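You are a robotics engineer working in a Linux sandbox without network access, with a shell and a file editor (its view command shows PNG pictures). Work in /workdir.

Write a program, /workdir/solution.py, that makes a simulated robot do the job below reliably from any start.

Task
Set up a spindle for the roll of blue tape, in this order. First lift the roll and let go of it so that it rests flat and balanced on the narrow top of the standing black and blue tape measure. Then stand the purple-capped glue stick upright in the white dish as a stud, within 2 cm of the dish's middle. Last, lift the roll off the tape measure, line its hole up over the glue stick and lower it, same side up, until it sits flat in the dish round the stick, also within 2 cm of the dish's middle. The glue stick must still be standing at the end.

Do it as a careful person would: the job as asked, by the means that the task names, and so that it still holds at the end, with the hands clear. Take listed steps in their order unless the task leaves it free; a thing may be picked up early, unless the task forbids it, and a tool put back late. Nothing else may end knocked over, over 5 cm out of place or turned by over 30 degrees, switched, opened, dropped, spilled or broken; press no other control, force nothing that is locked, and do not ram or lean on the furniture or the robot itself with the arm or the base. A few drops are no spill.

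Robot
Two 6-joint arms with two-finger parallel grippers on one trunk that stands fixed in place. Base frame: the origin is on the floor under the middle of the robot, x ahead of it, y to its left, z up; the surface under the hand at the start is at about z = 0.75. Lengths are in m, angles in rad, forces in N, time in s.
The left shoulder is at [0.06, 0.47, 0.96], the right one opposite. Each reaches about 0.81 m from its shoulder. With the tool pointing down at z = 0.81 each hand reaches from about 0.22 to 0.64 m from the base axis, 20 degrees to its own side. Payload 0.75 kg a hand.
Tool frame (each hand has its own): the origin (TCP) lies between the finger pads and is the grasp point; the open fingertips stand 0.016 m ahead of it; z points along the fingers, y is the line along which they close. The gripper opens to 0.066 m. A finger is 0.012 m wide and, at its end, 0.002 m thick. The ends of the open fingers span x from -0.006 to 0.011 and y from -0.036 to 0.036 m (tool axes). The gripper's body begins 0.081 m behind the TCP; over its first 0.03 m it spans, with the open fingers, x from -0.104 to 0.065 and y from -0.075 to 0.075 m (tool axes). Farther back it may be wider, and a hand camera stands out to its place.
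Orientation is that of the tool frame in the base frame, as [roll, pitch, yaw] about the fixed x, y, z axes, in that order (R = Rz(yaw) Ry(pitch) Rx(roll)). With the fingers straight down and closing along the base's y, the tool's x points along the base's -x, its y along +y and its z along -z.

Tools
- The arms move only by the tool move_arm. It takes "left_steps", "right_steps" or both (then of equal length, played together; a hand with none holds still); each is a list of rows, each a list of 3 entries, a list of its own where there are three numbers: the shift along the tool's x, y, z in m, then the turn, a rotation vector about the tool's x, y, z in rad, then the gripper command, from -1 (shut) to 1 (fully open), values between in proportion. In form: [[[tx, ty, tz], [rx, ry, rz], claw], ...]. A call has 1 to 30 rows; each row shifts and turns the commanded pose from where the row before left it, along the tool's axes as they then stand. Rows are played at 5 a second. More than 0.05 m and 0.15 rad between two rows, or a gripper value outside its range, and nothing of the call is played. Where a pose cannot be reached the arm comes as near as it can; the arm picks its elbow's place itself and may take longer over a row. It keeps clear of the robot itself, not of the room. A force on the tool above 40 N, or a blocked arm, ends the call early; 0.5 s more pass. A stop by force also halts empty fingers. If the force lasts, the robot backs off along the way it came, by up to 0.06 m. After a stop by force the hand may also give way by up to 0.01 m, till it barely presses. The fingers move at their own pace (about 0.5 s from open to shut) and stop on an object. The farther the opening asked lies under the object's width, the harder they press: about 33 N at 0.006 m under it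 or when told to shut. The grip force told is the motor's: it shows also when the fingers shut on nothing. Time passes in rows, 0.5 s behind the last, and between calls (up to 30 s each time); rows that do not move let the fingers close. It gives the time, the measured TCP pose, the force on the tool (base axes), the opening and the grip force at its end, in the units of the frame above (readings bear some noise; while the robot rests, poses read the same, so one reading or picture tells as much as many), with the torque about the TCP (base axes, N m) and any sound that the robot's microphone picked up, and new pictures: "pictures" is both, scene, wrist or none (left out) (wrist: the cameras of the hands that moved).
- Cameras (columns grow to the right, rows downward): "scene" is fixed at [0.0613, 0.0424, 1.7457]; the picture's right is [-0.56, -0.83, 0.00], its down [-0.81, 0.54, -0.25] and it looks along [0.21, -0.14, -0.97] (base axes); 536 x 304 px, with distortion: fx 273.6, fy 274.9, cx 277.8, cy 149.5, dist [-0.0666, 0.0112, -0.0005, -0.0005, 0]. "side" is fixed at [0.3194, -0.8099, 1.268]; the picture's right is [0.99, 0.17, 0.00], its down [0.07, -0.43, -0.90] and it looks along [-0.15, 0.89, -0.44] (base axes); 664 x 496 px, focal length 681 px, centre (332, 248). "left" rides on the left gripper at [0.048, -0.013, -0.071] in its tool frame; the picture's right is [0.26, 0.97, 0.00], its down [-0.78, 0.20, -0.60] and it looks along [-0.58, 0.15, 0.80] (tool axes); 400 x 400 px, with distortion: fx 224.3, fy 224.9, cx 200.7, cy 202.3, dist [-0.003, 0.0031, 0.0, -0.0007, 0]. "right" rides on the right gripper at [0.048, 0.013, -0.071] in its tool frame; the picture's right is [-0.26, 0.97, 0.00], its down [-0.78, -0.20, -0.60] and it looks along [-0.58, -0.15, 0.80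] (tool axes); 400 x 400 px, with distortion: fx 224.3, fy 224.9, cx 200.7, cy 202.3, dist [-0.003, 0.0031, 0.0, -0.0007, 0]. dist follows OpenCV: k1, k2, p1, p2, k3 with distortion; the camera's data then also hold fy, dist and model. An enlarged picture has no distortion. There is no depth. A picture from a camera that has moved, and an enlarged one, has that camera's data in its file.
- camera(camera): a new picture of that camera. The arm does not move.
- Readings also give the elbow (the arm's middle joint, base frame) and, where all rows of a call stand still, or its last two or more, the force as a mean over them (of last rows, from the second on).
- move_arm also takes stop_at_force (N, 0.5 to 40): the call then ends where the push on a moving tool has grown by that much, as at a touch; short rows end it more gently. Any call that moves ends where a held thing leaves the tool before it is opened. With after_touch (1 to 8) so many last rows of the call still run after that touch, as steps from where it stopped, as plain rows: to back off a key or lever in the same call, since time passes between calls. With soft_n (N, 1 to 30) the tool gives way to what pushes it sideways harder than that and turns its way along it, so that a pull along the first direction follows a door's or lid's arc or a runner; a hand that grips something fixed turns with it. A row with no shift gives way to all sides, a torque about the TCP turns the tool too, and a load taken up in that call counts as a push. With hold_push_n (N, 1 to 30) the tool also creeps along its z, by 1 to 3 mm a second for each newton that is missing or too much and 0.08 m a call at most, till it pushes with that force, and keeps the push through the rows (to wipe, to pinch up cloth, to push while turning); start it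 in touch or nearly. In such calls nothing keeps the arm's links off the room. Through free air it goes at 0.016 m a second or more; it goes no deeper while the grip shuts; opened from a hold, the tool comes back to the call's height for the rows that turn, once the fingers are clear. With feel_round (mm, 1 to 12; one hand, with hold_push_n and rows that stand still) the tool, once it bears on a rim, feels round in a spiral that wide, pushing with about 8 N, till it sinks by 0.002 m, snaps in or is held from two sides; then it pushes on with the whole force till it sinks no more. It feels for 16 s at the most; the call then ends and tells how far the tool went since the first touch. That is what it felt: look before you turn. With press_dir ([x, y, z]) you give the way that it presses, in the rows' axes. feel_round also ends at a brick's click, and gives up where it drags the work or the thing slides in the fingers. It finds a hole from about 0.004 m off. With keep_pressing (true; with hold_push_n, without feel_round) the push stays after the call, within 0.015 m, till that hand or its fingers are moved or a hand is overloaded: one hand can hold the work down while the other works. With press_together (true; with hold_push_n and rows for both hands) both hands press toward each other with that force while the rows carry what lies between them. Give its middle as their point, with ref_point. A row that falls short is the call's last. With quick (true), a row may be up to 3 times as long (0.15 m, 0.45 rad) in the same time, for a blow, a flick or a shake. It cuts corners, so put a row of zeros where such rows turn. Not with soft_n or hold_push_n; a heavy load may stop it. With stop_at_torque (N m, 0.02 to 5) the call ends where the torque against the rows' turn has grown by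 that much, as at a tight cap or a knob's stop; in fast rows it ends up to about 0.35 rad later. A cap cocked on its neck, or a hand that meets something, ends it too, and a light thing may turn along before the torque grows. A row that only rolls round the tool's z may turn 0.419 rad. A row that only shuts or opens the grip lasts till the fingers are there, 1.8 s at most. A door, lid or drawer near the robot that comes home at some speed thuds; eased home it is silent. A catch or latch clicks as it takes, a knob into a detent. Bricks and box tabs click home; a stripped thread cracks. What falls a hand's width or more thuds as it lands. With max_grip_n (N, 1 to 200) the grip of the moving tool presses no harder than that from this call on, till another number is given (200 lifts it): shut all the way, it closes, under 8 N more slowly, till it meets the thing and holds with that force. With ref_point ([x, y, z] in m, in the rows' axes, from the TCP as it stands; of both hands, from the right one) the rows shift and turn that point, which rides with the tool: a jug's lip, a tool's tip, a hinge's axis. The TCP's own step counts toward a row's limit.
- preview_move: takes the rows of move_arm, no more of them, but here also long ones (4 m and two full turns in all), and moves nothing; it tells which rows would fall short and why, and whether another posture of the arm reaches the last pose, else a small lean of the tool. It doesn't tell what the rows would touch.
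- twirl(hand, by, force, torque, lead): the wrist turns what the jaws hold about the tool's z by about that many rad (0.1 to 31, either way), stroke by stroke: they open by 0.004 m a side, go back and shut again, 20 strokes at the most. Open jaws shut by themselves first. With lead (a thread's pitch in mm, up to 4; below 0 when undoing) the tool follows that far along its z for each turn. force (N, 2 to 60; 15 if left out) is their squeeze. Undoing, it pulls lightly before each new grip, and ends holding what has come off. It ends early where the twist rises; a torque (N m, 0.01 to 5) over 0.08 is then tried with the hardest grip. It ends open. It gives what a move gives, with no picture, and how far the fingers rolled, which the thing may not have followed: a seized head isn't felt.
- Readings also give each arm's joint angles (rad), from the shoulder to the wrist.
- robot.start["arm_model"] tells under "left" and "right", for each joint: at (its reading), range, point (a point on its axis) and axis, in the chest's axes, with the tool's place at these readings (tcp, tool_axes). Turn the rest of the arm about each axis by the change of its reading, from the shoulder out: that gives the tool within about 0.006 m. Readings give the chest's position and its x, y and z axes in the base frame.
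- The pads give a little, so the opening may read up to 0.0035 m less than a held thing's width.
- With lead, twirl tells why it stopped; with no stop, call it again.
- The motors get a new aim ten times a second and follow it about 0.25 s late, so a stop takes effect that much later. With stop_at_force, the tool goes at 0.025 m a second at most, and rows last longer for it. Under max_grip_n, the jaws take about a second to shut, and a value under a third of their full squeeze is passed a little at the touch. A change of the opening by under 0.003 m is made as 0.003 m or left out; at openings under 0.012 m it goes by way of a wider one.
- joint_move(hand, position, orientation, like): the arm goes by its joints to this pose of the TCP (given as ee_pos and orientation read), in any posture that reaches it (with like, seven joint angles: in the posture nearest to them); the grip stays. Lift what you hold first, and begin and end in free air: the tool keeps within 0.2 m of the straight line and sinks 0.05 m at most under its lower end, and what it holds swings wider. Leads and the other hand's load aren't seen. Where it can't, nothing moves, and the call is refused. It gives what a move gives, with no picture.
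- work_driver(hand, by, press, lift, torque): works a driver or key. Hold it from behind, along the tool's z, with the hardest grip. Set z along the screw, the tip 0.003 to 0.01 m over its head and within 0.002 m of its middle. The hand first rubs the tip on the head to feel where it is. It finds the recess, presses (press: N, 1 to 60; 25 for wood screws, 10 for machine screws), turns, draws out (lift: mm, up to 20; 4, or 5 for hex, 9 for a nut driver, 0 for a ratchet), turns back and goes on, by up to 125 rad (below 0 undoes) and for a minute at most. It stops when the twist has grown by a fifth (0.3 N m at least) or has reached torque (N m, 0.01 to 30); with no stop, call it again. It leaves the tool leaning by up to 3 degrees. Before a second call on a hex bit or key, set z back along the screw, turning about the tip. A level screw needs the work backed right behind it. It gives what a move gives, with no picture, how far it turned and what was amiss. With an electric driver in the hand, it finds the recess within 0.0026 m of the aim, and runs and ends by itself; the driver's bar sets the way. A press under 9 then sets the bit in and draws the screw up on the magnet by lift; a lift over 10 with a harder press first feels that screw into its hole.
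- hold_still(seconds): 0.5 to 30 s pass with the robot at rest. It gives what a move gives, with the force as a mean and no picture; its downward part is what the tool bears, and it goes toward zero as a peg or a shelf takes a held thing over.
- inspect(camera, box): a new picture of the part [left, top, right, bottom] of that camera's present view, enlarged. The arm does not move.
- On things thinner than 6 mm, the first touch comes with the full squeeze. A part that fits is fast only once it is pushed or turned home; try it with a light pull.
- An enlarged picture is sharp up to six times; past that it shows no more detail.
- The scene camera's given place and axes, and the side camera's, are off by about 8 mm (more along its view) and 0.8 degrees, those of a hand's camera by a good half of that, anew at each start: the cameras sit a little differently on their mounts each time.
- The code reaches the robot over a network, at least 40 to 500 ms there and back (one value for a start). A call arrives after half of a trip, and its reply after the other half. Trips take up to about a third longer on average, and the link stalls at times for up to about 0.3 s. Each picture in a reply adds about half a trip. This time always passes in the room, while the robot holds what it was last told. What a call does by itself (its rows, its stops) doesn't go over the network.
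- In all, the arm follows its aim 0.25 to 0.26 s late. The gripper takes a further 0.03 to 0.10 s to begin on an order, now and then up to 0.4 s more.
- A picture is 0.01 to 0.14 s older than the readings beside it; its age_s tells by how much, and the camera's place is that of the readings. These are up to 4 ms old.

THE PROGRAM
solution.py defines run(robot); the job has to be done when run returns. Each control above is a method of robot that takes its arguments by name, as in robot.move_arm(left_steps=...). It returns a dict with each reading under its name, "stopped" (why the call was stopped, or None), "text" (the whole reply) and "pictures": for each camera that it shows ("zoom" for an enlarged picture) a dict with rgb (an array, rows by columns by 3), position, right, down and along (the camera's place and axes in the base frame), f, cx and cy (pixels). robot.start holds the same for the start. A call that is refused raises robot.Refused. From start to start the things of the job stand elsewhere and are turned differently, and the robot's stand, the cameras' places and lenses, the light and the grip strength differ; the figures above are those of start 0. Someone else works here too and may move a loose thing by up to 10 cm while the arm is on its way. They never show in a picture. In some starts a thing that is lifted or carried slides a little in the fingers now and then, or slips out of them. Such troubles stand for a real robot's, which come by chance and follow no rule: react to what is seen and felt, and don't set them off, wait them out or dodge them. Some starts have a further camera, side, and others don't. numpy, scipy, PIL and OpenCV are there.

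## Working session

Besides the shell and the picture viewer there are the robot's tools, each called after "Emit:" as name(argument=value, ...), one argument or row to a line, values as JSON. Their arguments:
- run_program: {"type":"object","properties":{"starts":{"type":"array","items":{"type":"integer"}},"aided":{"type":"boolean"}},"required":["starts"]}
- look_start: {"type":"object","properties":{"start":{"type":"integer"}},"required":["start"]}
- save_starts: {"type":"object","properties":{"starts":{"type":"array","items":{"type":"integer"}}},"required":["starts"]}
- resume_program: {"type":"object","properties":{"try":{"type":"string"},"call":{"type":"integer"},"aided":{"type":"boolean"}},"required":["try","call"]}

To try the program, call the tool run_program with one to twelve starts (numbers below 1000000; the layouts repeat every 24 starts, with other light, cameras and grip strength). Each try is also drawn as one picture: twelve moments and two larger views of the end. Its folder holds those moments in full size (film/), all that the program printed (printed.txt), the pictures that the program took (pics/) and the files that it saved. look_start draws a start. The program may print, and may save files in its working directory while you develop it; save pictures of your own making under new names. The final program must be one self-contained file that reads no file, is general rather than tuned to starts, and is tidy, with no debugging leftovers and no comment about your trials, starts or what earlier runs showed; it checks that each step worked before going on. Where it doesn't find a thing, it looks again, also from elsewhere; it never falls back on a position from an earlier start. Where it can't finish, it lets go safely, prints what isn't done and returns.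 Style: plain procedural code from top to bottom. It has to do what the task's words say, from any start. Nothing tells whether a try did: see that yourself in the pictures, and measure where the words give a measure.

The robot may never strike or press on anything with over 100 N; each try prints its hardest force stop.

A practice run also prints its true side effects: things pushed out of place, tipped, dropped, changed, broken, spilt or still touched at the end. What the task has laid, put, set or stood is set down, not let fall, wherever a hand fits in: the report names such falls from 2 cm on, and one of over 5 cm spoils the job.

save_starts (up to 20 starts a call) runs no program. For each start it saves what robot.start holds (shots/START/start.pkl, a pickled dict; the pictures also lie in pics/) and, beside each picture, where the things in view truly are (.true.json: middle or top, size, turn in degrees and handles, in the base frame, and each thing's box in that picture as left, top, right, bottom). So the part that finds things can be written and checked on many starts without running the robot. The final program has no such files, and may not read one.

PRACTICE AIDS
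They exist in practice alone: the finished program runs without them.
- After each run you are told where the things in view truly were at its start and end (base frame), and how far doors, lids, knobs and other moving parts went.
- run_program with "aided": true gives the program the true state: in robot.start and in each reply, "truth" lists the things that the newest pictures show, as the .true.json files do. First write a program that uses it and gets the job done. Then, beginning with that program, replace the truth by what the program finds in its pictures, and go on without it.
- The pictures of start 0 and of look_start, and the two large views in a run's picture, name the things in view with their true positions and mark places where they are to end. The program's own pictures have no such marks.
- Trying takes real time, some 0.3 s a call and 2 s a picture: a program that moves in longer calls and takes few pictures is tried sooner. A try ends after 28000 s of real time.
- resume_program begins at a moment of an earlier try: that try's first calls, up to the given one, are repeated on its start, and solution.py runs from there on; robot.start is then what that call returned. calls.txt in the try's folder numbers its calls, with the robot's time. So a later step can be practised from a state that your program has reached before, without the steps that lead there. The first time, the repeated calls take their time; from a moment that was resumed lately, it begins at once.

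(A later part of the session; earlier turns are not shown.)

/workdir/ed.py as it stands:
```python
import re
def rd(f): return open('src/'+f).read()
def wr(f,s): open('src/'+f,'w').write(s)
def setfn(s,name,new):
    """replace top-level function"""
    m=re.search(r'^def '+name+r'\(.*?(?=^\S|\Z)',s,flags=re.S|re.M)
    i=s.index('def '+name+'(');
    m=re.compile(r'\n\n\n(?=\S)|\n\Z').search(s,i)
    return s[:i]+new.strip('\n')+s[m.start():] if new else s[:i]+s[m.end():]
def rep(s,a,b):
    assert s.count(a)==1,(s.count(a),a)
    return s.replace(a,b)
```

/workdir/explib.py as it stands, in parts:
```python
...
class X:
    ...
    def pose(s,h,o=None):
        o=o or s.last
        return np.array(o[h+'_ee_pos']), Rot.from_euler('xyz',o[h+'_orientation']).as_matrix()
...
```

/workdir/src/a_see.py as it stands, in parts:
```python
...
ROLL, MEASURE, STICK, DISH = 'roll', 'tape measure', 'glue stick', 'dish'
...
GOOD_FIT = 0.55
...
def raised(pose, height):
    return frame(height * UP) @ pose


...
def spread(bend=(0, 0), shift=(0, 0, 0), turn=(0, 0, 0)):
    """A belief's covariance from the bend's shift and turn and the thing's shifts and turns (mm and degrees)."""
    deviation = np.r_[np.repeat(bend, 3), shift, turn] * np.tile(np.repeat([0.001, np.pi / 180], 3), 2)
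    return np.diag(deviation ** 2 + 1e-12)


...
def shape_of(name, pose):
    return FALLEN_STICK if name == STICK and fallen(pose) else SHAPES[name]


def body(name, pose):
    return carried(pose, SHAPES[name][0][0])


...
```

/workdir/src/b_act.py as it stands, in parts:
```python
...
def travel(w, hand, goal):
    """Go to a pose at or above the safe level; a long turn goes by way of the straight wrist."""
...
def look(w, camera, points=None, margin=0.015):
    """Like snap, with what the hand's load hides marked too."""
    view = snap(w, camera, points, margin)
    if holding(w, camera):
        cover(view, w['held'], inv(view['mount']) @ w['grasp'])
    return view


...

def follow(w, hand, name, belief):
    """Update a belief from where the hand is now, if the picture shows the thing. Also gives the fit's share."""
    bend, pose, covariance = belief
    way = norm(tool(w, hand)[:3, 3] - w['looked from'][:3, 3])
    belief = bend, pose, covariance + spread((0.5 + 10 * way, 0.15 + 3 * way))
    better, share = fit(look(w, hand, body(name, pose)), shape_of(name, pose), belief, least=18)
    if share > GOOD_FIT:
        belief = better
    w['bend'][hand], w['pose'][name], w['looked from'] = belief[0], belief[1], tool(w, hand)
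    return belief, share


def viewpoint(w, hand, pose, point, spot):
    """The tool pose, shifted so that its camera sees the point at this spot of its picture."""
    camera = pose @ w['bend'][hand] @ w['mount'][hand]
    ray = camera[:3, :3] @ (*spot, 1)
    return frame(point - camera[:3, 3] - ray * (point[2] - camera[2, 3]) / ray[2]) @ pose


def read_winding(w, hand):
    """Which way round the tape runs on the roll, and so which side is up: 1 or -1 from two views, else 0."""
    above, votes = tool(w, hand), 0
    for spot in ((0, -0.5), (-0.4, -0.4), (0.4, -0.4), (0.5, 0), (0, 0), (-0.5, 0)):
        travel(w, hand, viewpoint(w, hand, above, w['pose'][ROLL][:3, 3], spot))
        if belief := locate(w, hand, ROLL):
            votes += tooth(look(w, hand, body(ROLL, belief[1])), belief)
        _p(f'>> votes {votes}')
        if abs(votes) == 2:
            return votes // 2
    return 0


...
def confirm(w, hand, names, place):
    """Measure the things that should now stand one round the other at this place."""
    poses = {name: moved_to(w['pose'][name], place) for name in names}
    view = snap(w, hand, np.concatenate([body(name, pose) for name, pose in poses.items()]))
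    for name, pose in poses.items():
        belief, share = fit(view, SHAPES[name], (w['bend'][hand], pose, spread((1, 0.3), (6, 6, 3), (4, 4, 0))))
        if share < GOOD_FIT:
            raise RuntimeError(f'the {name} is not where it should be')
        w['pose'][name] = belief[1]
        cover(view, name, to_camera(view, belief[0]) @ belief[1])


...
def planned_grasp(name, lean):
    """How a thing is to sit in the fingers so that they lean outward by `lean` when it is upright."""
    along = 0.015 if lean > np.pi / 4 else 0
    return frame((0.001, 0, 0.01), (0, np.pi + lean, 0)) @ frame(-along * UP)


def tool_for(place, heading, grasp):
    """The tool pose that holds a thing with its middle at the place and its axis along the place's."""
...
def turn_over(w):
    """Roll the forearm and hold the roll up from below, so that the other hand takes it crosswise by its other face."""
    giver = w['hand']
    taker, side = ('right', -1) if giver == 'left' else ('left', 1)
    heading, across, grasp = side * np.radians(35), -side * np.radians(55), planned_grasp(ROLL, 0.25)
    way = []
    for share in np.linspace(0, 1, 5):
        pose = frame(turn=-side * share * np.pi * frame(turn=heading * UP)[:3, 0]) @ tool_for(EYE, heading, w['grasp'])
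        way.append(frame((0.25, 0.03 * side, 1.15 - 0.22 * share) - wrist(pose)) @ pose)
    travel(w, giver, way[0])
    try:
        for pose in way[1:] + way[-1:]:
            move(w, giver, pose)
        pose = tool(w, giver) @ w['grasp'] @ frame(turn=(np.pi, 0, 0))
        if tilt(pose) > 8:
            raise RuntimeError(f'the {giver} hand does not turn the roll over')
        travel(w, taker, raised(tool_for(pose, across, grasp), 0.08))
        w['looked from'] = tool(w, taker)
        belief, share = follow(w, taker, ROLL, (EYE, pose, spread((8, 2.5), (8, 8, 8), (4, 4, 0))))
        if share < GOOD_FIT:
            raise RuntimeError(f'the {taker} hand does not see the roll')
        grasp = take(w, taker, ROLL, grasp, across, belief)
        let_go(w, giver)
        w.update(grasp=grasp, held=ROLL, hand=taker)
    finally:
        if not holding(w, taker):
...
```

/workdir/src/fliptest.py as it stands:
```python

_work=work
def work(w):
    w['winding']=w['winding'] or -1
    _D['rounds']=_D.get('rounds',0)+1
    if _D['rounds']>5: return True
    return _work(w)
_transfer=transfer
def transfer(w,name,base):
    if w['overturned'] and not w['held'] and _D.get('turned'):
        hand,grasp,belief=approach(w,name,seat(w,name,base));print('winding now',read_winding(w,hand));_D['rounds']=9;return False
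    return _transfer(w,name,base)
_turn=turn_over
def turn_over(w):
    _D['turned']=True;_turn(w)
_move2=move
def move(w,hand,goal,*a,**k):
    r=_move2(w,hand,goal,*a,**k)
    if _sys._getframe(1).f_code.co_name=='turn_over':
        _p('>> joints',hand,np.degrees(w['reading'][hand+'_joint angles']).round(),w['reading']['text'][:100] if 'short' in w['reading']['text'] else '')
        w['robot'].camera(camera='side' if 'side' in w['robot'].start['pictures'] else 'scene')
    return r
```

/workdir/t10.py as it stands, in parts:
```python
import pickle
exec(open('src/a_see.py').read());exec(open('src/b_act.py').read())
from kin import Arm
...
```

View /workdir/v/a.png

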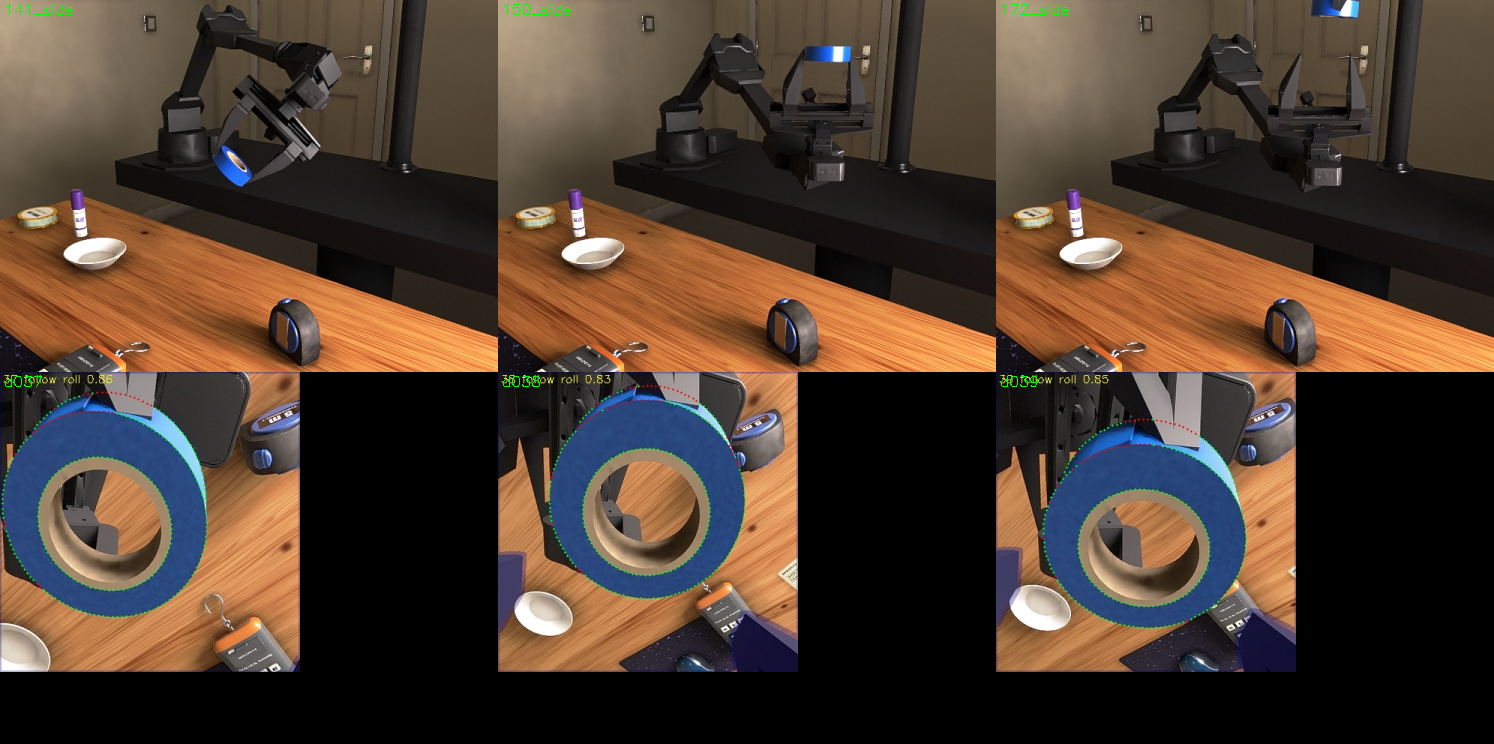

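```bash
cd /workdir && python3 - <<'EOF'
exec(open('ed.py').read())
s=rd('b_act.py')
s=rep(s,"def follow(w, hand, name, belief):","def follow(w, hand, name, belief, margin=0.015):")
s=rep(s,"look(w, hand, body(name, pose)), shape_of(name, pose), belief, least=18)","look(w, hand, body(name, pose), margin), shape_of(name, pose), belief, least=18)")
s=rep(s,"(4, 4, 0))))\n        if share < GOOD_FIT:\n            raise RuntimeError(f'the {taker}","(4, 4, 0))), 0.04)\n        if share < GOOD_FIT:\n            raise RuntimeError(f'the {taker}")
s=rep(s,"planned_grasp(ROLL, 0.25)","planned_grasp(ROLL, np.radians(25))")
s=rep(s,"(0.25, 0.03 * side, 1.15 - 0.22 * share)","(0.25, 0.04 * side, 1.13 - 0.2 * share)")
wr('b_act.py',s)
t=rd('fliptest.py');t=t[:t.index('_move2=move')];wr('fliptest.py',t)
EOF
cat src/a_see.py src/b_act.py src/dev.py src/fliptest.py > solution.py
```

```text
(no output)
```

Emit:
run_program(
  starts=[1,3,5,8,13,20],
  aided=true,
)

```text
start 1: the program ran to its end; ended at 231 s after 155 calls; force stops 0; side effects: none; picture: runs/033_start1/film.png
truly, at the start (base frame, m): insulating tape middle [0.325, -0.122, 0.759], turned -164.0 degrees; tape measure middle [0.42, 0.124, 0.783], turned 1.0 degrees; glue stick middle [0.402, -0.278, 0.798], turned -79.0 degrees; trinket dish middle [0.461, -0.161, 0.762], turned -146.0 degrees; spool of fishing line middle [0.365, -0.478, 0.76], turned -90.0 degrees; scale hook middle [0.531, -0.033, 0.757], turned to -0.1 degrees (shut -100.0, open 100.0); battery lid catch middle [0.586, -0.049, 0.778], turned to -0.0 degrees (shut 0.0, open 30.0); battery lid middle [0.6, -0.035, 0.778], turned to -0.0 degrees (shut 0.0, open 120.0); scale power button middle [0.648, -0.018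, 0.78], slid to -0.0 (shut 0.0, open 0.002); scale zero button middle [0.648, -0.035, 0.78], slid to -0.0 (shut 0.0, open 0.002); scale unit button middle [0.648, -0.053, 0.78], slid to -0.0 (shut 0.0, open 0.002); shad lure middle [0.634, 0.181, 0.757], turned -99.0 degrees; fish scale middle [0.655, -0.035, 0.764], turned -91.0 degrees; small link pack middle [0.667, 0.115, 0.754], turned -77.0 degrees; mouse pad middle [0.709, -0.195, 0.751], turned -91.0 degrees; pliers middle [0.742, -0.552, 0.758], turned -82.0 degrees
truly, at the end (base frame, m): insulating tape middle [0.272, -0.022, 0.759], turned -120.0 degrees; tape measure middle [0.42, 0.124, 0.783], turned 1.0 degrees; glue stick middle [0.402, -0.278, 0.798], turned -79.0 degrees; trinket dish middle [0.461, -0.161, 0.762], turned -146.0 degrees; spool of fishing line middle [0.365, -0.478, 0.76], turned -90.0 degrees; scale hook middle [0.531, -0.033, 0.757], turned to -0.1 degrees (shut -100.0, open 100.0); battery lid catch middle [0.586, -0.049, 0.778], turned to -0.0 degrees (shut 0.0, open 30.0); battery lid middle [0.6, -0.035, 0.778], turned to -0.0 degrees (shut 0.0, open 120.0)
truly, parts that move: scale hook turns from -100 (shut) to 100 (open) degrees: -0.1 at the start, -0.1 to -0.1 on the way, -0.1 at the end; battery lid catch turns from 0 (shut) to 30 (open) degrees: -0 at the start, -0 to -0 on the way, -0 at the end; battery lid turns from 0 (shut) to 120 (open) degrees: -0 at the start, -0 to -0 on the way, -0 at the end; scale power button slides from 0 (shut) to 2 (open) mm: -0 at the start, -0 to -0 on the way, -0 at the end; scale zero button slides from 0 (shut) to 2 (open) mm: -0 at the start, -0 to -0 on the way, -0 at the end; scale unit button slides from 0 (shut) to 2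 (open) mm: -0 at the start, -0 to -0 on the way, -0 at the end; link pack lid turns from 0 (shut) to 170 (open) degrees: -0 at the start, -0 to -0 on the way, -0 at the end; scale ring turns from -100 (shut) to 100 (open) degrees: 15.1 at the start, 15.1 to 15.1 on the way, 15.1 at the end
Setback: the left hand does not see the roll.
winding now 1
The spindle is set up.
calls 155 fits 50 cpu 7

start 3: the program ran to its end; ended at 190 s after 173 calls; force stops 0; side effects: insulating tape tipped; picture: runs/033_start3/film.png
truly, at the start (base frame, m): insulating tape middle [0.363, -0.04, 0.759], turned -160.0 degrees; tape measure middle [0.41, 0.144, 0.783], turned 14.0 degrees; glue stick middle [0.428, -0.423, 0.798], turned -95.0 degrees; trinket dish middle [0.384, -0.168, 0.762], turned 118.0 degrees; spool of fishing line middle [0.365, -0.512, 0.76], turned -90.0 degrees; scale hook middle [0.531, 0.017, 0.757], turned to -0.1 degrees (shut -100.0, open 100.0); scale ring middle [0.557, 0.016, 0.764], turned to 15.1 degrees (shut -100.0, open 100.0); load stem middle [0.568, 0.016, 0.764], slid to -0.0 (shut -0.001, open 0.006); battery lid middle [0.6, 0.015, 0.778], turned to -0.0 degrees (shut 0.0, open 120.0); mouse pad middle [0.709, -0.145, 0.751], turned -91.0 degrees; scale zero button middle [0.648, 0.015, 0.78], slid to -0.0 (shut 0.0, open 0.002); scale power button middle [0.649, 0.032, 0.78], slid to -0.0 (shut 0.0, open 0.002); scale unit button middle [0.648, -0.003, 0.78], slid to -0.0 (shut 0.0, open 0.002)
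truly, at the end (base frame, m): insulating tape middle [0.27, -0.012, 0.759], turned 97.0 degrees; tape measure middle [0.41, 0.144, 0.783], turned 14.0 degrees; glue stick middle [0.428, -0.423, 0.798], turned -95.0 degrees; trinket dish middle [0.384, -0.168, 0.762], turned 118.0 degrees; scale hook middle [0.531, 0.017, 0.757], turned to -0.1 degrees (shut -100.0, open 100.0); scale ring middle [0.557, 0.016, 0.764], turned to 15.1 degrees (shut -100.0, open 100.0); load stem middle [0.568, 0.016, 0.764], slid to -0.0 (shut -0.001, open 0.006); spool of fishing line middle [0.365, -0.512, 0.76], turned -90.0 degrees; battery lid middle [0.6, 0.015, 0.778], turned to -0.0 degrees (shut 0.0, open 120.0); scale power button middle [0.649, 0.032, 0.78], slid to -0.0 (shut 0.0, open 0.002); scale zero button middle [0.648, 0.015, 0.78], slid to -0.0 (shut 0.0, open 0.002); scale unit button middle [0.648, -0.003, 0.78], slid to -0.0 (shut 0.0, open 0.002); fish scale middle [0.655, 0.015, 0.764], turned -91.0 degrees; shad lure middle [0.634, 0.231, 0.757], turned -99.0 degrees; small link pack middle [0.667, 0.165, 0.754], turned -77.0 degrees; link pack lid middle [0.703, 0.171, 0.76], turned to -0.0 degrees (shut 0.0, open 170.0)
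truly, parts that move: scale hook turns from -100 (shut) to 100 (open) degrees: -0.1 at the start, -0.1 to -0.1 on the way, -0.1 at the end; scale ring turns from -100 (shut) to 100 (open) degrees: 15.1 at the start, 15.1 to 15.1 on the way, 15.1 at the end; load stem slides from -1 (shut) to 6 (open) mm: -0 at the start, -0 to -0 on the way, -0 at the end; battery lid turns from 0 (shut) to 120 (open) degrees: -0 at the start, -0 to -0 on the way, -0 at the end; scale zero button slides from 0 (shut) to 2 (open) mm: -0 at the start, -0 to -0 on the way, -0 at the end; scale power button slides from 0 (shut) to 2 (open) mm: -0 at the start, -0 to -0 on the way, -0 at the end; scale unit button slides from 0 (shut) to 2 (open) mm: -0 at the start, -0 to -0 on the way, -0 at the end; battery lid catch turns from 0 (shut) to 30 (open) degrees: -0 at the start, -0 to -0 on the way, -0 at the end
winding now -1
The spindle is set up.
calls 173 fits 42 cpu 6

start 5: the program ran to its end; ended at 220 s after 167 calls; force stops 0; side effects: insulating tape tipped; picture: runs/033_start5/film.png
truly, at the start (base frame, m): insulating tape middle [0.269, 0.173, 0.759], turned 25.0 degrees; tape measure middle [0.438, 0.336, 0.783], turned -135.0 degrees; glue stick middle [0.253, -0.149, 0.798], turned -53.0 degrees; trinket dish middle [0.458, 0.089, 0.762], turned 63.0 degrees; scale hook middle [0.531, 0.017, 0.757], turned to -0.1 degrees (shut -100.0, open 100.0); battery lid catch middle [0.586, 0.001, 0.778], turned to -0.0 degrees (shut 0.0, open 30.0); battery lid middle [0.6, 0.015, 0.778], turned to -0.0 degrees (shut 0.0, open 120.0); spool of fishing line middle [0.365, -0.322, 0.76], turned -90.0 degrees; scale unit button middle [0.648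, -0.003, 0.78], slid to -0.0 (shut 0.0, open 0.002); scale zero button middle [0.648, 0.015, 0.78], slid to -0.0 (shut 0.0, open 0.002); scale power button middle [0.649, 0.032, 0.78], slid to -0.0 (shut 0.0, open 0.002); treble hook middle [0.6, 0.246, 0.757], turned 170.0 degrees; fish scale middle [0.655, 0.015, 0.764], turned -91.0 degrees; treble hook middle [0.608, 0.196, 0.757], turned 175.0 degrees; shad lure middle [0.634, 0.231, 0.757], turned -99.0 degrees; charging cord middle [0.61, 0.565, 0.755]
truly, at the end (base frame, m): insulating tape middle [0.272, -0.005, 0.759], turned -128.0 degrees; tape measure middle [0.438, 0.336, 0.783], turned -135.0 degrees; glue stick middle [0.253, -0.149, 0.798], turned -53.0 degrees; trinket dish middle [0.458, 0.089, 0.762], turned 63.0 degrees; spool of fishing line middle [0.365, -0.322, 0.76], turned -90.0 degrees; scale hook middle [0.531, 0.017, 0.757], turned to -0.1 degrees (shut -100.0, open 100.0); battery lid catch middle [0.586, 0.001, 0.778], turned to -0.0 degrees (shut 0.0, open 30.0); battery lid middle [0.6, 0.015, 0.778], turned to -0.0 degrees (shut 0.0, open 120.0); treble hook middle [0.608, 0.196, 0.757], turned 175.0 degrees
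truly, parts that move: scale hook turns from -100 (shut) to 100 (open) degrees: -0.1 at the start, -0.1 to -0.1 on the way, -0.1 at the end; battery lid catch turns from 0 (shut) to 30 (open) degrees: -0 at the start, -0 to -0 on the way, -0 at the end; battery lid turns from 0 (shut) to 120 (open) degrees: -0 at the start, -0 to -0 on the way, -0 at the end; scale unit button slides from 0 (shut) to 2 (open) mm: -0 at the start, -0 to -0 on the way, -0 at the end; scale zero button slides from 0 (shut) to 2 (open) mm: -0 at the start, -0 to -0 on the way, -0 at the end; scale power button slides from 0 (shut) to 2 (open) mm: -0 at the start, -0 to -0 on the way, -0 at the end; lamp shade turns from -35 (shut) to 50 (open) degrees: -0 at the start, -0 to -0 on the way, -0 at the end; link pack lid turns from 0 (shut) to 170 (open) degrees: -0 at the start, -0 to -0 on the way, -0 at the end
winding now -1
The spindle is set up.
calls 167 fits 44 cpu 7

start 8: the program ran to its end; ended at 228 s after 178 calls; force stops 0; side effects: insulating tape tipped; picture: runs/033_start8/film.png
truly, at the start (base frame, m): insulating tape middle [0.399, 0.038, 0.759], turned -140.0 degrees; tape measure middle [0.42, 0.192, 0.783], turned -12.0 degrees; glue stick middle [0.297, -0.181, 0.798], turned -98.0 degrees; trinket dish middle [0.45, -0.107, 0.762], turned -76.0 degrees; scale hook middle [0.531, -0.083, 0.757], turned to -0.1 degrees (shut -100.0, open 100.0); battery lid catch middle [0.586, -0.099, 0.778], turned to -0.0 degrees (shut 0.0, open 30.0); battery lid middle [0.6, -0.085, 0.778], turned to -0.0 degrees (shut 0.0, open 120.0); spool of fishing line middle [0.365, -0.428, 0.76], turned -90.0 degrees; scale unit button middle [0.648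, -0.103, 0.78], slid to -0.0 (shut 0.0, open 0.002); scale zero button middle [0.648, -0.085, 0.78], slid to -0.0 (shut 0.0, open 0.002); fish scale middle [0.655, -0.085, 0.764], turned -91.0 degrees; mouse pad middle [0.709, -0.245, 0.751], turned -91.0 degrees; computer mouse middle [0.728, -0.223, 0.771], turned -80.0 degrees; shad lure middle [0.634, 0.131, 0.757], turned -99.0 degrees; small link pack middle [0.667, 0.065, 0.754], turned -77.0 degrees; link pack lid middle [0.703, 0.071, 0.76], turned to -0.0 degrees (shut 0.0, open 170.0)
truly, at the end (base frame, m): insulating tape middle [0.275, -0.012, 0.759], turned 108.0 degrees; tape measure middle [0.42, 0.192, 0.783], turned -12.0 degrees; glue stick middle [0.297, -0.181, 0.798], turned -98.0 degrees; trinket dish middle [0.45, -0.107, 0.762], turned -76.0 degrees; scale hook middle [0.531, -0.083, 0.757], turned to -0.1 degrees (shut -100.0, open 100.0); spool of fishing line middle [0.365, -0.428, 0.76], turned -90.0 degrees; shad lure middle [0.634, 0.131, 0.757], turned -99.0 degrees; battery lid catch middle [0.586, -0.099, 0.778], turned to -0.0 degrees (shut 0.0, open 30.0); battery lid middle [0.6, -0.085, 0.778], turned to -0.0 degrees (shut 0.0, open 120.0); small link pack middle [0.667, 0.065, 0.754], turned -77.0 degrees; fish scale middle [0.655, -0.085, 0.764], turned -91.0 degrees; link pack lid middle [0.703, 0.071, 0.76], turned to -0.0 degrees (shut 0.0, open 170.0); perch lure middle [0.721, 0.216, 0.757], turned -81.0 degrees; earphone lead middle [0.692, 0.326, 0.751]
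truly, parts that move: scale hook turns from -100 (shut) to 100 (open) degrees: -0.1 at the start, -0.1 to -0.1 on the way, -0.1 at the end; battery lid catch turns from 0 (shut) to 30 (open) degrees: -0 at the start, -0 to -0 on the way, -0 at the end; battery lid turns from 0 (shut) to 120 (open) degrees: -0 at the start, -0 to -0 on the way, -0 at the end; scale unit button slides from 0 (shut) to 2 (open) mm: -0 at the start, -0 to -0 on the way, -0 at the end; scale zero button slides from 0 (shut) to 2 (open) mm: -0 at the start, -0 to -0 on the way, -0 at the end; link pack lid turns from 0 (shut) to 170 (open) degrees: -0 at the start, -0 to -0 on the way, -0 at the end; scale power button slides from 0 (shut) to 2 (open) mm: -0 at the start, -0 to -0 on the way, -0 at the end; scale ring turns from -100 (shut) to 100 (open) degrees: 15.1 at the start, 15.1 to 15.1 on the way, 15.1 at the end
winding now -1
The spindle is set up.
calls 178 fits 45 cpu 7

start 13: the program ran to its end; ended at 147 s after 127 calls; force stops 0; side effects: insulating tape was dropped, not set down; insulating tape was let fall 24 cm into its place; picture: runs/033_start13/film.png
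truly, at the start (base frame, m): insulating tape middle [0.488, 0.028, 0.759], turned -3.0 degrees; tape measure middle [0.376, 0.243, 0.783], turned -137.0 degrees; glue stick middle [0.341, -0.33, 0.798], turned 9.0 degrees; trinket dish middle [0.502, -0.162, 0.762], turned -119.0 degrees; spool of fishing line middle [0.415, -0.492, 0.76], turned -90.0 degrees; scale hook middle [0.581, -0.033, 0.757], turned to -0.1 degrees (shut -100.0, open 100.0); scale ring middle [0.607, -0.034, 0.764], turned to 15.1 degrees (shut -100.0, open 100.0); load stem middle [0.618, -0.034, 0.764], slid to -0.0 (shut -0.001, open 0.006); battery lid middle [0.65, -0.035, 0.778], turned to -0.0 degrees (shut 0.0, open 120.0)
truly, at the end (base frame, m): insulating tape middle [0.592, 0.256, 0.759], turned 34.0 degrees; tape measure middle [0.376, 0.243, 0.783], turned -137.0 degrees; glue stick middle [0.341, -0.33, 0.798], turned 9.0 degrees; trinket dish middle [0.502, -0.162, 0.762], turned -119.0 degrees; treble hook middle [0.65, 0.196, 0.757], turned 170.0 degrees; charging cord middle [0.66, 0.515, 0.755]; earphone lead middle [0.742, 0.376, 0.751]; shad lure middle [0.684, 0.181, 0.757], turned -99.0 degrees; treble hook middle [0.658, 0.146, 0.757], turned 175.0 degrees; perch lure middle [0.771, 0.266, 0.757], turned -81.0 degrees; spool of fishing line middle [0.415, -0.492, 0.76], turned -90.0 degrees; lamp shade middle [0.814, 0.449, 0.999], turned to -0.0 degrees (shut -35.0, open 50.0); microphone lead middle [0.813, 0.442, 0.754]; small link pack middle [0.717, 0.115, 0.754], turned -77.0 degrees; link pack lid middle [0.753, 0.121, 0.76], turned to -0.0 degrees (shut 0.0, open 170.0); usb lead middle [0.856, 0.416, 0.752]
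truly, parts that move: scale hook turns from -100 (shut) to 100 (open) degrees: -0.1 at the start, -0.1 to -0.1 on the way, -0.1 at the end; scale ring turns from -100 (shut) to 100 (open) degrees: 15.1 at the start, 15.1 to 15.1 on the way, 15.1 at the end; load stem slides from -1 (shut) to 6 (open) mm: -0 at the start, -0 to -0 on the way, -0 at the end; battery lid turns from 0 (shut) to 120 (open) degrees: -0 at the start, -0 to -0 on the way, -0 at the end; scale power button slides from 0 (shut) to 2 (open) mm: -0 at the start, -0 to -0 on the way, -0 at the end; scale zero button slides from 0 (shut) to 2 (open) mm: -0 at the start, -0 to -0 on the way, -0 at the end; scale unit button slides from 0 (shut) to 2 (open) mm: -0 at the start, -0 to -0 on the way, -0 at the end; link pack lid turns from 0 (shut) to 170 (open) degrees: -0 at the start, -0 to -0 on the way, -0 at the end
Setback: the roll is not in the fingers.
winding now 1
The spindle is set up.
calls 127 fits 89 cpu 13

start 20: the program ran to its end; ended at 224 s after 209 calls; force stops 0; side effects: insulating tape tipped; picture: runs/033_start20/film.png
truly, at the start (base frame, m): insulating tape middle [0.337, 0.263, 0.759], turned 156.0 degrees; tape measure middle [0.441, 0.218, 0.783], turned 166.0 degrees; glue stick middle [0.307, -0.167, 0.798], turned -116.0 degrees; trinket dish middle [0.328, 0.094, 0.762], turned -62.0 degrees; scale hook middle [0.531, 0.017, 0.757], turned to -0.1 degrees (shut -100.0, open 100.0); battery lid middle [0.6, 0.015, 0.778], turned to -0.0 degrees (shut 0.0, open 120.0); shad lure middle [0.634, 0.231, 0.757], turned -99.0 degrees
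truly, at the end (base frame, m): insulating tape middle [0.269, -0.01, 0.759], turned 100.0 degrees; tape measure middle [0.441, 0.218, 0.783], turned 166.0 degrees; glue stick middle [0.307, -0.167, 0.798], turned -116.0 degrees; trinket dish middle [0.328, 0.094, 0.762], turned -62.0 degrees; scale hook middle [0.531, 0.017, 0.757], turned to -0.1 degrees (shut -100.0, open 100.0); battery lid middle [0.6, 0.015, 0.778], turned to -0.0 degrees (shut 0.0, open 120.0); scale zero button middle [0.648, 0.015, 0.78], slid to -0.0 (shut 0.0, open 0.002); scale unit button middle [0.648, -0.003, 0.78], slid to -0.0 (shut 0.0, open 0.002); fish scale middle [0.655, 0.015, 0.764], turned -91.0 degrees; spool of fishing line middle [0.394, -0.36, 0.76], turned -90.0 degrees; shad lure middle [0.634, 0.231, 0.757], turned -99.0 degrees; small link pack middle [0.667, 0.165, 0.754], turned -77.0 degrees; link pack lid middle [0.703, 0.171, 0.76], turned to -0.0 degrees (shut 0.0, open 170.0); computer mouse middle [0.728, -0.123, 0.771], turned -80.0 degrees; mouse pad middle [0.709, -0.145, 0.751], turned -91.0 degrees; perch lure middle [0.721, 0.316, 0.757], turned -81.0 degrees
truly, parts that move: scale hook turns from -100 (shut) to 100 (open) degrees: -0.1 at the start, -0.1 to -0.1 on the way, -0.1 at the end; battery lid turns from 0 (shut) to 120 (open) degrees: -0 at the start, -0 to -0 on the way, -0 at the end; link pack lid turns from 0 (shut) to 170 (open) degrees: -0 at the start, -0 to -0 on the way, -0 at the end; scale power button slides from 0 (shut) to 2 (open) mm: -0 at the start, -0 to -0 on the way, -0 at the end; scale zero button slides from 0 (shut) to 2 (open) mm: -0 at the start, -0 to -0 on the way, -0 at the end; scale unit button slides from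 0 (shut) to 2 (open) mm: -0 at the start, -0 to -0 on the way, -0 at the end
Setback: the roll is not where it was.
winding now -1
The spindle is set up.
calls 209 fits 76 cpu 12
```

```bash
cd /workdir && for s in 1 13; do echo == $s; grep -B4 -A12 -m1 " turn_over " runs/033_start$s/dev.txt | cut -c1-225; grep "STOPPED\|SOUND\|Setback" runs/033_start$s/dev.txt | cut -c1-250; done; for s in 3 5 8 20; do echo == $s; awk '/ turn_over /{f=1} f' runs/033_start$s/dev.txt | grep -m4 "follow\|check_grasp" | cut -c1-200; done; grep -h "votes" runs/033_*/dev.txt | tr -d '\n' | sed 's/>> votes//g'
```

```text
== 1
c66 t94 rise short -0.2 r at [ 316.6 -118.3  866.3] err [-0.6  0.5 96.3] rot [-0.  -0.7  0.1] gap 60.8 F [ -1.5   0.7 -11.5]
c67 t96 rise short 0.0 r at [ 316.9 -118.4  886.3] err [ -0.2   0.2 116.3] rot [-0.1 -0.7  0.2] gap 60.8 F [ -1.7   0.4 -11.9]
  fit20 c68 check_grasp roll q=0.92 pose [-0.2 -0.1  9.9] tilt 155.2 rel [-0.2 -0.1  9.9] d [ 0. -0.  0.] bend [-0.  0. -0.] [ 0. -0. -0.] T[68] [ 323. -122.  877.] tilt 1 yaw -163.0
c69 t100 travel r at [325.2  83.6 967.6] err [ 1.  -3.8 19.1] rot [-0.6 -1.5 -0.2] gap 60.8 F [-28.1  -2.5  -6.4]
c70 t102 turn_over r at [392.  -13.5 959.4] err [3.7 5.5 4.4] rot [ 1.3 -1.1  0. ] gap 60.8 F [3.5 0.3 4.1]
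c71 t105 turn_over r at [ 423.2  -60.  1028.6] err [ 0.7  0.1 -6.1] rot [-0.1  0.7  0.4] gap 60.8 F [9.4 2.8 1.8]
c72 t107 turn_over r at [ 390.5  -14.8 1114.9] err [-0.3 -0.3  3.2] rot [-0.2 -0.3 -0.4] gap 60.8 F [7.8 1.9 3.9]
c73 t110 turn_over r at [ 314.5   90.2 1112.6] err [-2.2  0.6  1.1] rot [-0.2 -0.5 -0.1] gap 60.8 F [4.3 0.6 1.8]
c74 t111 turn_over r at [ 315.    92.6 1109.8] err [ 0.2  1.2 -1.7] rot [-0.4  0.5  0.1] gap 60.8 F [-14.1   0.4   3.8]
c75 t115 travel l at [ 314.6   99.  1206.2] err [-1.6 -1.1 -1.9] rot [0.6 0.5 0.4] gap 65.9 F [-16.8   1.5 -15.7]
  fit21 c76 follow roll q=0.37 pose [ 323.7   83.4 1123. ] tilt 4.1 rel [ 0.7 -5.  84.8] d [-32.1  -5.6   3.3] bend [13.6  2.5 -1.6] [-0.3  3.3  0.2] T[76] [ 340.   75. 1124.] tilt 178 yaw -116.0
c78 t119 turn_over l at [ 314.7   97.7 1256.6] err [ 0.6 -0.3  0.1] rot [-0.1 -0.2 -0.1] gap 65.9 F [-18.    1.4 -19.1]
c79 t124 travel l at [ 299.3  496.4 1033.1] err [-1.1 -3.5  3.1] rot [-0.5 -0.2 -0.1] gap 65.9 F [ 0.3 -0.4  6.4]
c80 t127 turn_over r at [ 391.5   -7.3 1091.5] err [  6.3   3.2 -20.2] rot [-1.   2.3  0.3] gap 60.8 F [26.7  7.  -7. ]
c81 t129 turn_over r at [ 423.1  -61.5 1035.4] err [-0.5 -0.8  0.7] rot [ 0.1  0.1 -0.5] gap 60.6 F [26.1 10.2 -4.4]
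c82 t132 turn_over r at [393.4 -19.9 955.3] err [-0.6  0.6  0.3] rot [-0.1 -0.   0.4] gap 60.8 F [28.5  9.1 -1.4]
c83 t134 turn_over r at [321.3  82.1 945.5] err [-2.  -0.9 -3. ] rot [-0.1  0.6  0.1] gap 60.8 F [17.6  1.9 -1.1]
>> Setback: the left hand does not see the roll.
== 13
c74 t83 rise short -0.4 l at [487.9  31.8 894.2] err [  0.3  -0.4 123.5] rot [ 0.  -0.3  0.3] gap 58.6 F [-1.9  0.2 -9. ]
  fit20 c75 check_grasp roll q=0.94 pose [ 3.2 -0.1 15.5] tilt 155.0 rel [ 3.2 -0.1 15.5] d [2.7 0.2 5.1] bend [-0. -0. -0.] [ 0. -0. -0.] T[75] [489.  30. 877.] tilt 0 yaw -1.0
c76 t86 travel l at [320.  -86.3 974. ] err [-1.6  1.6 25.3] rot [ 0.6 -2.3 -0.4] gap 58.6 F [-25.3   3.2  -7. ]
c77 t87 travel l at [320.6 -89.2 951.8] err [1.2 1.  3.1] rot [ 0.6 -0.4  0.4] gap 58.6 F [-6.1  0.9  2.2]
c78 t90 turn_over l at [389.5  10.7 952.8] err [ 2.8 -6.   1. ] rot [-1.1 -0.6 -0.4] gap 58.6 F [ 3.6 -2.2  4.2]
   STOPPED stopped in row 8 (left hand): the held thing left the tool; the commanded pose is now the measured one | clock: 92.4 left_ee_pos: [0.4175, 0.0524, 1.016] left_orientation: [1.693, 0.053, 2.1] left_wrist_force: [-5.
c81 t95 turn_over r at [ 301.5 -498.5 1072.9] err [-0.7 -0.3 -5.2] rot [-0.   0.7  0.1] gap 66.1 F [-1.1  1.  -8.7]
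c82 t96 travel r at [ 302.3 -499.4 1033.8] err [2.2 0.9 3.8] rot [0.2 0.1 0. ] gap 66.1 F [11.6  0.3  5. ]
c83 t99 turn_over l at [ 392.5   15.9 1106.4] err [ 0.4 -0.6 -1.8] rot [-0.3 -0.3 -0.3] gap 0.0 F [13.7 -3.3 -0.6]
c84 t101 turn_over l at [ 422.    58.3 1020.8] err [ 0.5 -2.  -9.2] rot [1.3 1.3 0.1] gap 0.0 F [ 24.8 -10.3  -3.4]
c85 t104 turn_over l at [393.6  16.1 951.5] err [ 0.9  0.5 -0.3] rot [0.  0.2 0. ] gap 0.0 F [27.  -8.8 -0.8]
c86 t106 turn_over l at [319.1 -86.9 947.9] err [-1.5  0.6 -0.8] rot [ 0.1  0.3 -0.2] gap 0.0 F [22.6 -2.1 -0.2]
>> Setback: the roll is not in the fingers.
c88 t114 travel l at [ 297.   500.8 1029.4] err [-2.9  1.2 -0.6] rot [-3.1 -0.3 -0.3] gap 66.1 F [-9.9 -1.  -7.6]
  fit21 c90 search dish q=1.00 pose [ 503.6 -176.   760.7] tilt 0.1 rel [-290.8  120.8  979.1] d [-1.8 -0.   6.2] bend [ 0.  -2.2 -5.2] [ 0. -0.  0.] T[90] [ 502. -162.  762.] tilt 0 yaw -119.0
  fit22 c90 search dish q=1.00 pose [ 503.7 -175.9  760.7] tilt 0.1 rel [-290.8  120.8  979.1] d [ -7.1 -21.7  15.6] bend [ 0.  -2.1 -5.2] [ 0. -0.  0.] T[90] [ 502. -162.  762.] tilt 0 yaw -119.0
  fit23 c90 search dish q=1.00 pose [ 503.6 -176.1  760.7] tilt 0.1 rel [-290.9  120.8  979.2] d [ 6.1 12.   1. ] bend [-0.  -2.3 -5.2] [ 0. -0.  0.] T[90] [ 502. -162.  762.] tilt 0 yaw -119.0
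   STOPPED stopped in row 8 (left hand): the held thing left the tool; the commanded pose is now the measured one | clock: 92.4 left_ee_pos: [0.4175, 0.0524, 1.016] left_orientation: [1.693, 0.053, 2.1] left_wrist_force: [-5.8, 15.5, -1.8] left_torqu
>> Setback: the roll is not in the fingers.
== 3
  fit21 c84 follow roll q=0.82 pose [ 327.1  -86.5 1119.1] tilt 2.4 rel [20.4  2.5 80.3] d [-14.2   2.1  -0.3] bend [ 7.3 -1.   0.1] [-0.  -0.2 -0.1] T[84] [ 329.  -81. 1123.] tilt 178 yaw 67.0
  fit22 c86 follow roll q=0.80 pose [ 327.2  -86.7 1119.5] tilt 2.7 rel [24.8 -1.  61. ] d [ 0.3 -0.1 -0.2] bend [ 6.7 -1.  -0.1] [ 0.1 -0.  -0.1] T[86] [ 329.  -81. 1122.] tilt 178 yaw 67.0
  fit23 c88 follow roll q=0.80 pose [ 327.6  -87.  1119.5] tilt 2.6 rel [15.1 -1.7 27.2] d [-0.3 -0.7  0.1] bend [ 7.1 -0.4 -0.2] [ 0.7 -0.3 -0.5] T[88] [ 329.  -81. 1122.] tilt 178 yaw 67.0
  fit24 c111 check_grasp roll q=0.98 pose [ 0.6 -0.  10.3] tilt 163.2 rel [ 0.6 -0.  10.3] d [ 0.4 -0.3  0.2] bend [-0.  0. -0.] [ 0.  0. -0.] T[111] [270. -13. 812.] tilt 176 yaw 97.0
== 5
  fit21 c77 follow roll q=0.85 pose [ 320.4  -94.9 1119.8] tilt 1.4 rel [44.5 -3.9 81.4] d [10.3 -2.9 -1.4] bend [-4.9  1.2  0.6] [-0.4 -0.3  0. ] T[77] [ 314.  -96. 1118.] tilt 178 yaw -157.0
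  fit22 c79 follow roll q=0.78 pose [ 319.9  -94.9 1119.6] tilt 1.7 rel [28.7  0.5 55.3] d [0.2 0.4 0.8] bend [-4.8  0.4 -0.2] [-0.9 -0.3  0.4] T[79] [ 315.  -96. 1117.] tilt 177 yaw -157.0
  fit23 c81 follow roll q=0.80 pose [ 320.6  -93.8 1119.9] tilt 2.1 rel [16.7  1.8 42.7] d [0.  0.3 0.7] bend [-5.7 -0.1 -0.7] [-1.1 -0.7  0.7] T[81] [ 315.  -96. 1117.] tilt 177 yaw -157.0
  fit24 c106 check_grasp roll q=0.95 pose [ 2.  -0.1 11.9] tilt 156.1 rel [ 2.  -0.1 11.9] d [ 0.7 -0.   1.9] bend [-0.  0. -0.] [ 0.  0. -0.] T[106] [269.  -5. 807.] tilt 178 yaw -127.0
== 8
  fit22 c83 follow roll q=0.77 pose [ 326.2  -89.2 1116.7] tilt 1.7 rel [28.9 -1.9 89.9] d [-4.8 -4.4  6.9] bend [ 2.5  2.4 -3.5] [ 0.2 -0.1 -0.1] T[83] [ 328.  -86. 1117.] tilt 179 yaw 67.0
  fit23 c86 follow roll q=0.81 pose [ 325.7  -88.8 1116.2] tilt 1.5 rel [23.1 -1.6 52.4] d [-0.5  0.1  0.6] bend [ 3.8  2.8 -3.9] [-0.  -0.7 -0.2] T[86] [ 328.  -86. 1117.] tilt 179 yaw 68.0
  fit24 c88 follow roll q=0.81 pose [ 325.6  -89.2 1116.4] tilt 1.3 rel [14.   0.9 32.4] d [ 0.1 -0.3  0.4] bend [ 3.9  3.1 -4.6] [ 0.1 -0.8 -0.4] T[88] [ 328.  -86. 1116.] tilt 179 yaw 68.0
  fit25 c119 check_grasp roll q=0.96 pose [ 0.9  0.  12. ] tilt 157.0 rel [ 0.9  0.  12. ] d [ 0.9 -0.5  2.1] bend [-0.  0. -0.] [-0. -0. -0.] T[119] [273. -13. 809.] tilt 179 yaw 107.0
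== 20
  fit48 c116 follow roll q=0.84 pose [ 333.9  -89.1 1121.1] tilt 7.1 rel [ 13.1 -10.2  84.6] d [-20.7 -10.3   4.8] bend [10.5  6.2 -2.3] [ 1.3 -0.1 -0.5] T[116] [ 341.  -74. 1124.] tilt 174 yaw 71.0
  fit49 c118 follow roll q=0.83 pose [ 339.6  -88.6 1124.6] tilt 6.7 rel [22.6 -6.  59.8] d [-1.5  1.7 -2. ] bend [ 9.1  0.3 -3.4] [ 0.6 -2.1 -1.5] T[118] [ 341.  -74. 1124.] tilt 174 yaw 71.0
  fit50 c120 follow roll q=0.86 pose [ 340.1  -88.4 1124.8] tilt 6.6 rel [14.9 -2.4 30.3] d [ 0.1 -0.1 -0.4] bend [ 8.5  0.3 -3.1] [ 0.8 -1.9 -1.6] T[120] [ 341.  -74. 1123.] tilt 174 yaw 71.0
  fit51 c145 check_grasp roll q=0.95 pose [ 4.6 -0.  21.6] tilt 159.7 rel [ 4.6 -0.  21.6] d [ 4.4 -0.4 10.6] bend [-0.  0. -0.] [-0. -0.  0.] T[145] [270.  -9. 797.] tilt 179 yaw 100.0
 1 2 1 1 2 1 2 1 2 1 2 1 2 -1 -2 1 2 -1 -2 1 1 2 -1 -1 -2 1 2 -1 -2
```

```bash
cd /workdir && python3 - <<'EOF'
exec(open('ed.py').read())
s=rd('b_act.py')
s=rep(s,'''        travel(w, taker, raised(tool_for(pose, across, grasp), 0.08))
''','''        travel(w, taker, viewpoint(w, taker, raised(tool_for(pose, across, grasp), 0.08), pose[:3, 3], (0, -0.3)))
''')
s=rep(s,"spread((8, 2.5), (8, 8, 8), (4, 4, 0))), 0.04)","spread((8, 2.5), (15, 15, 6), (3, 3, 0))), 0.04)")
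wr('b_act.py',s)
EOF
cat src/a_see.py src/b_act.py src/dev.py src/fliptest.py > solution.py
```

```text
(no output)
```

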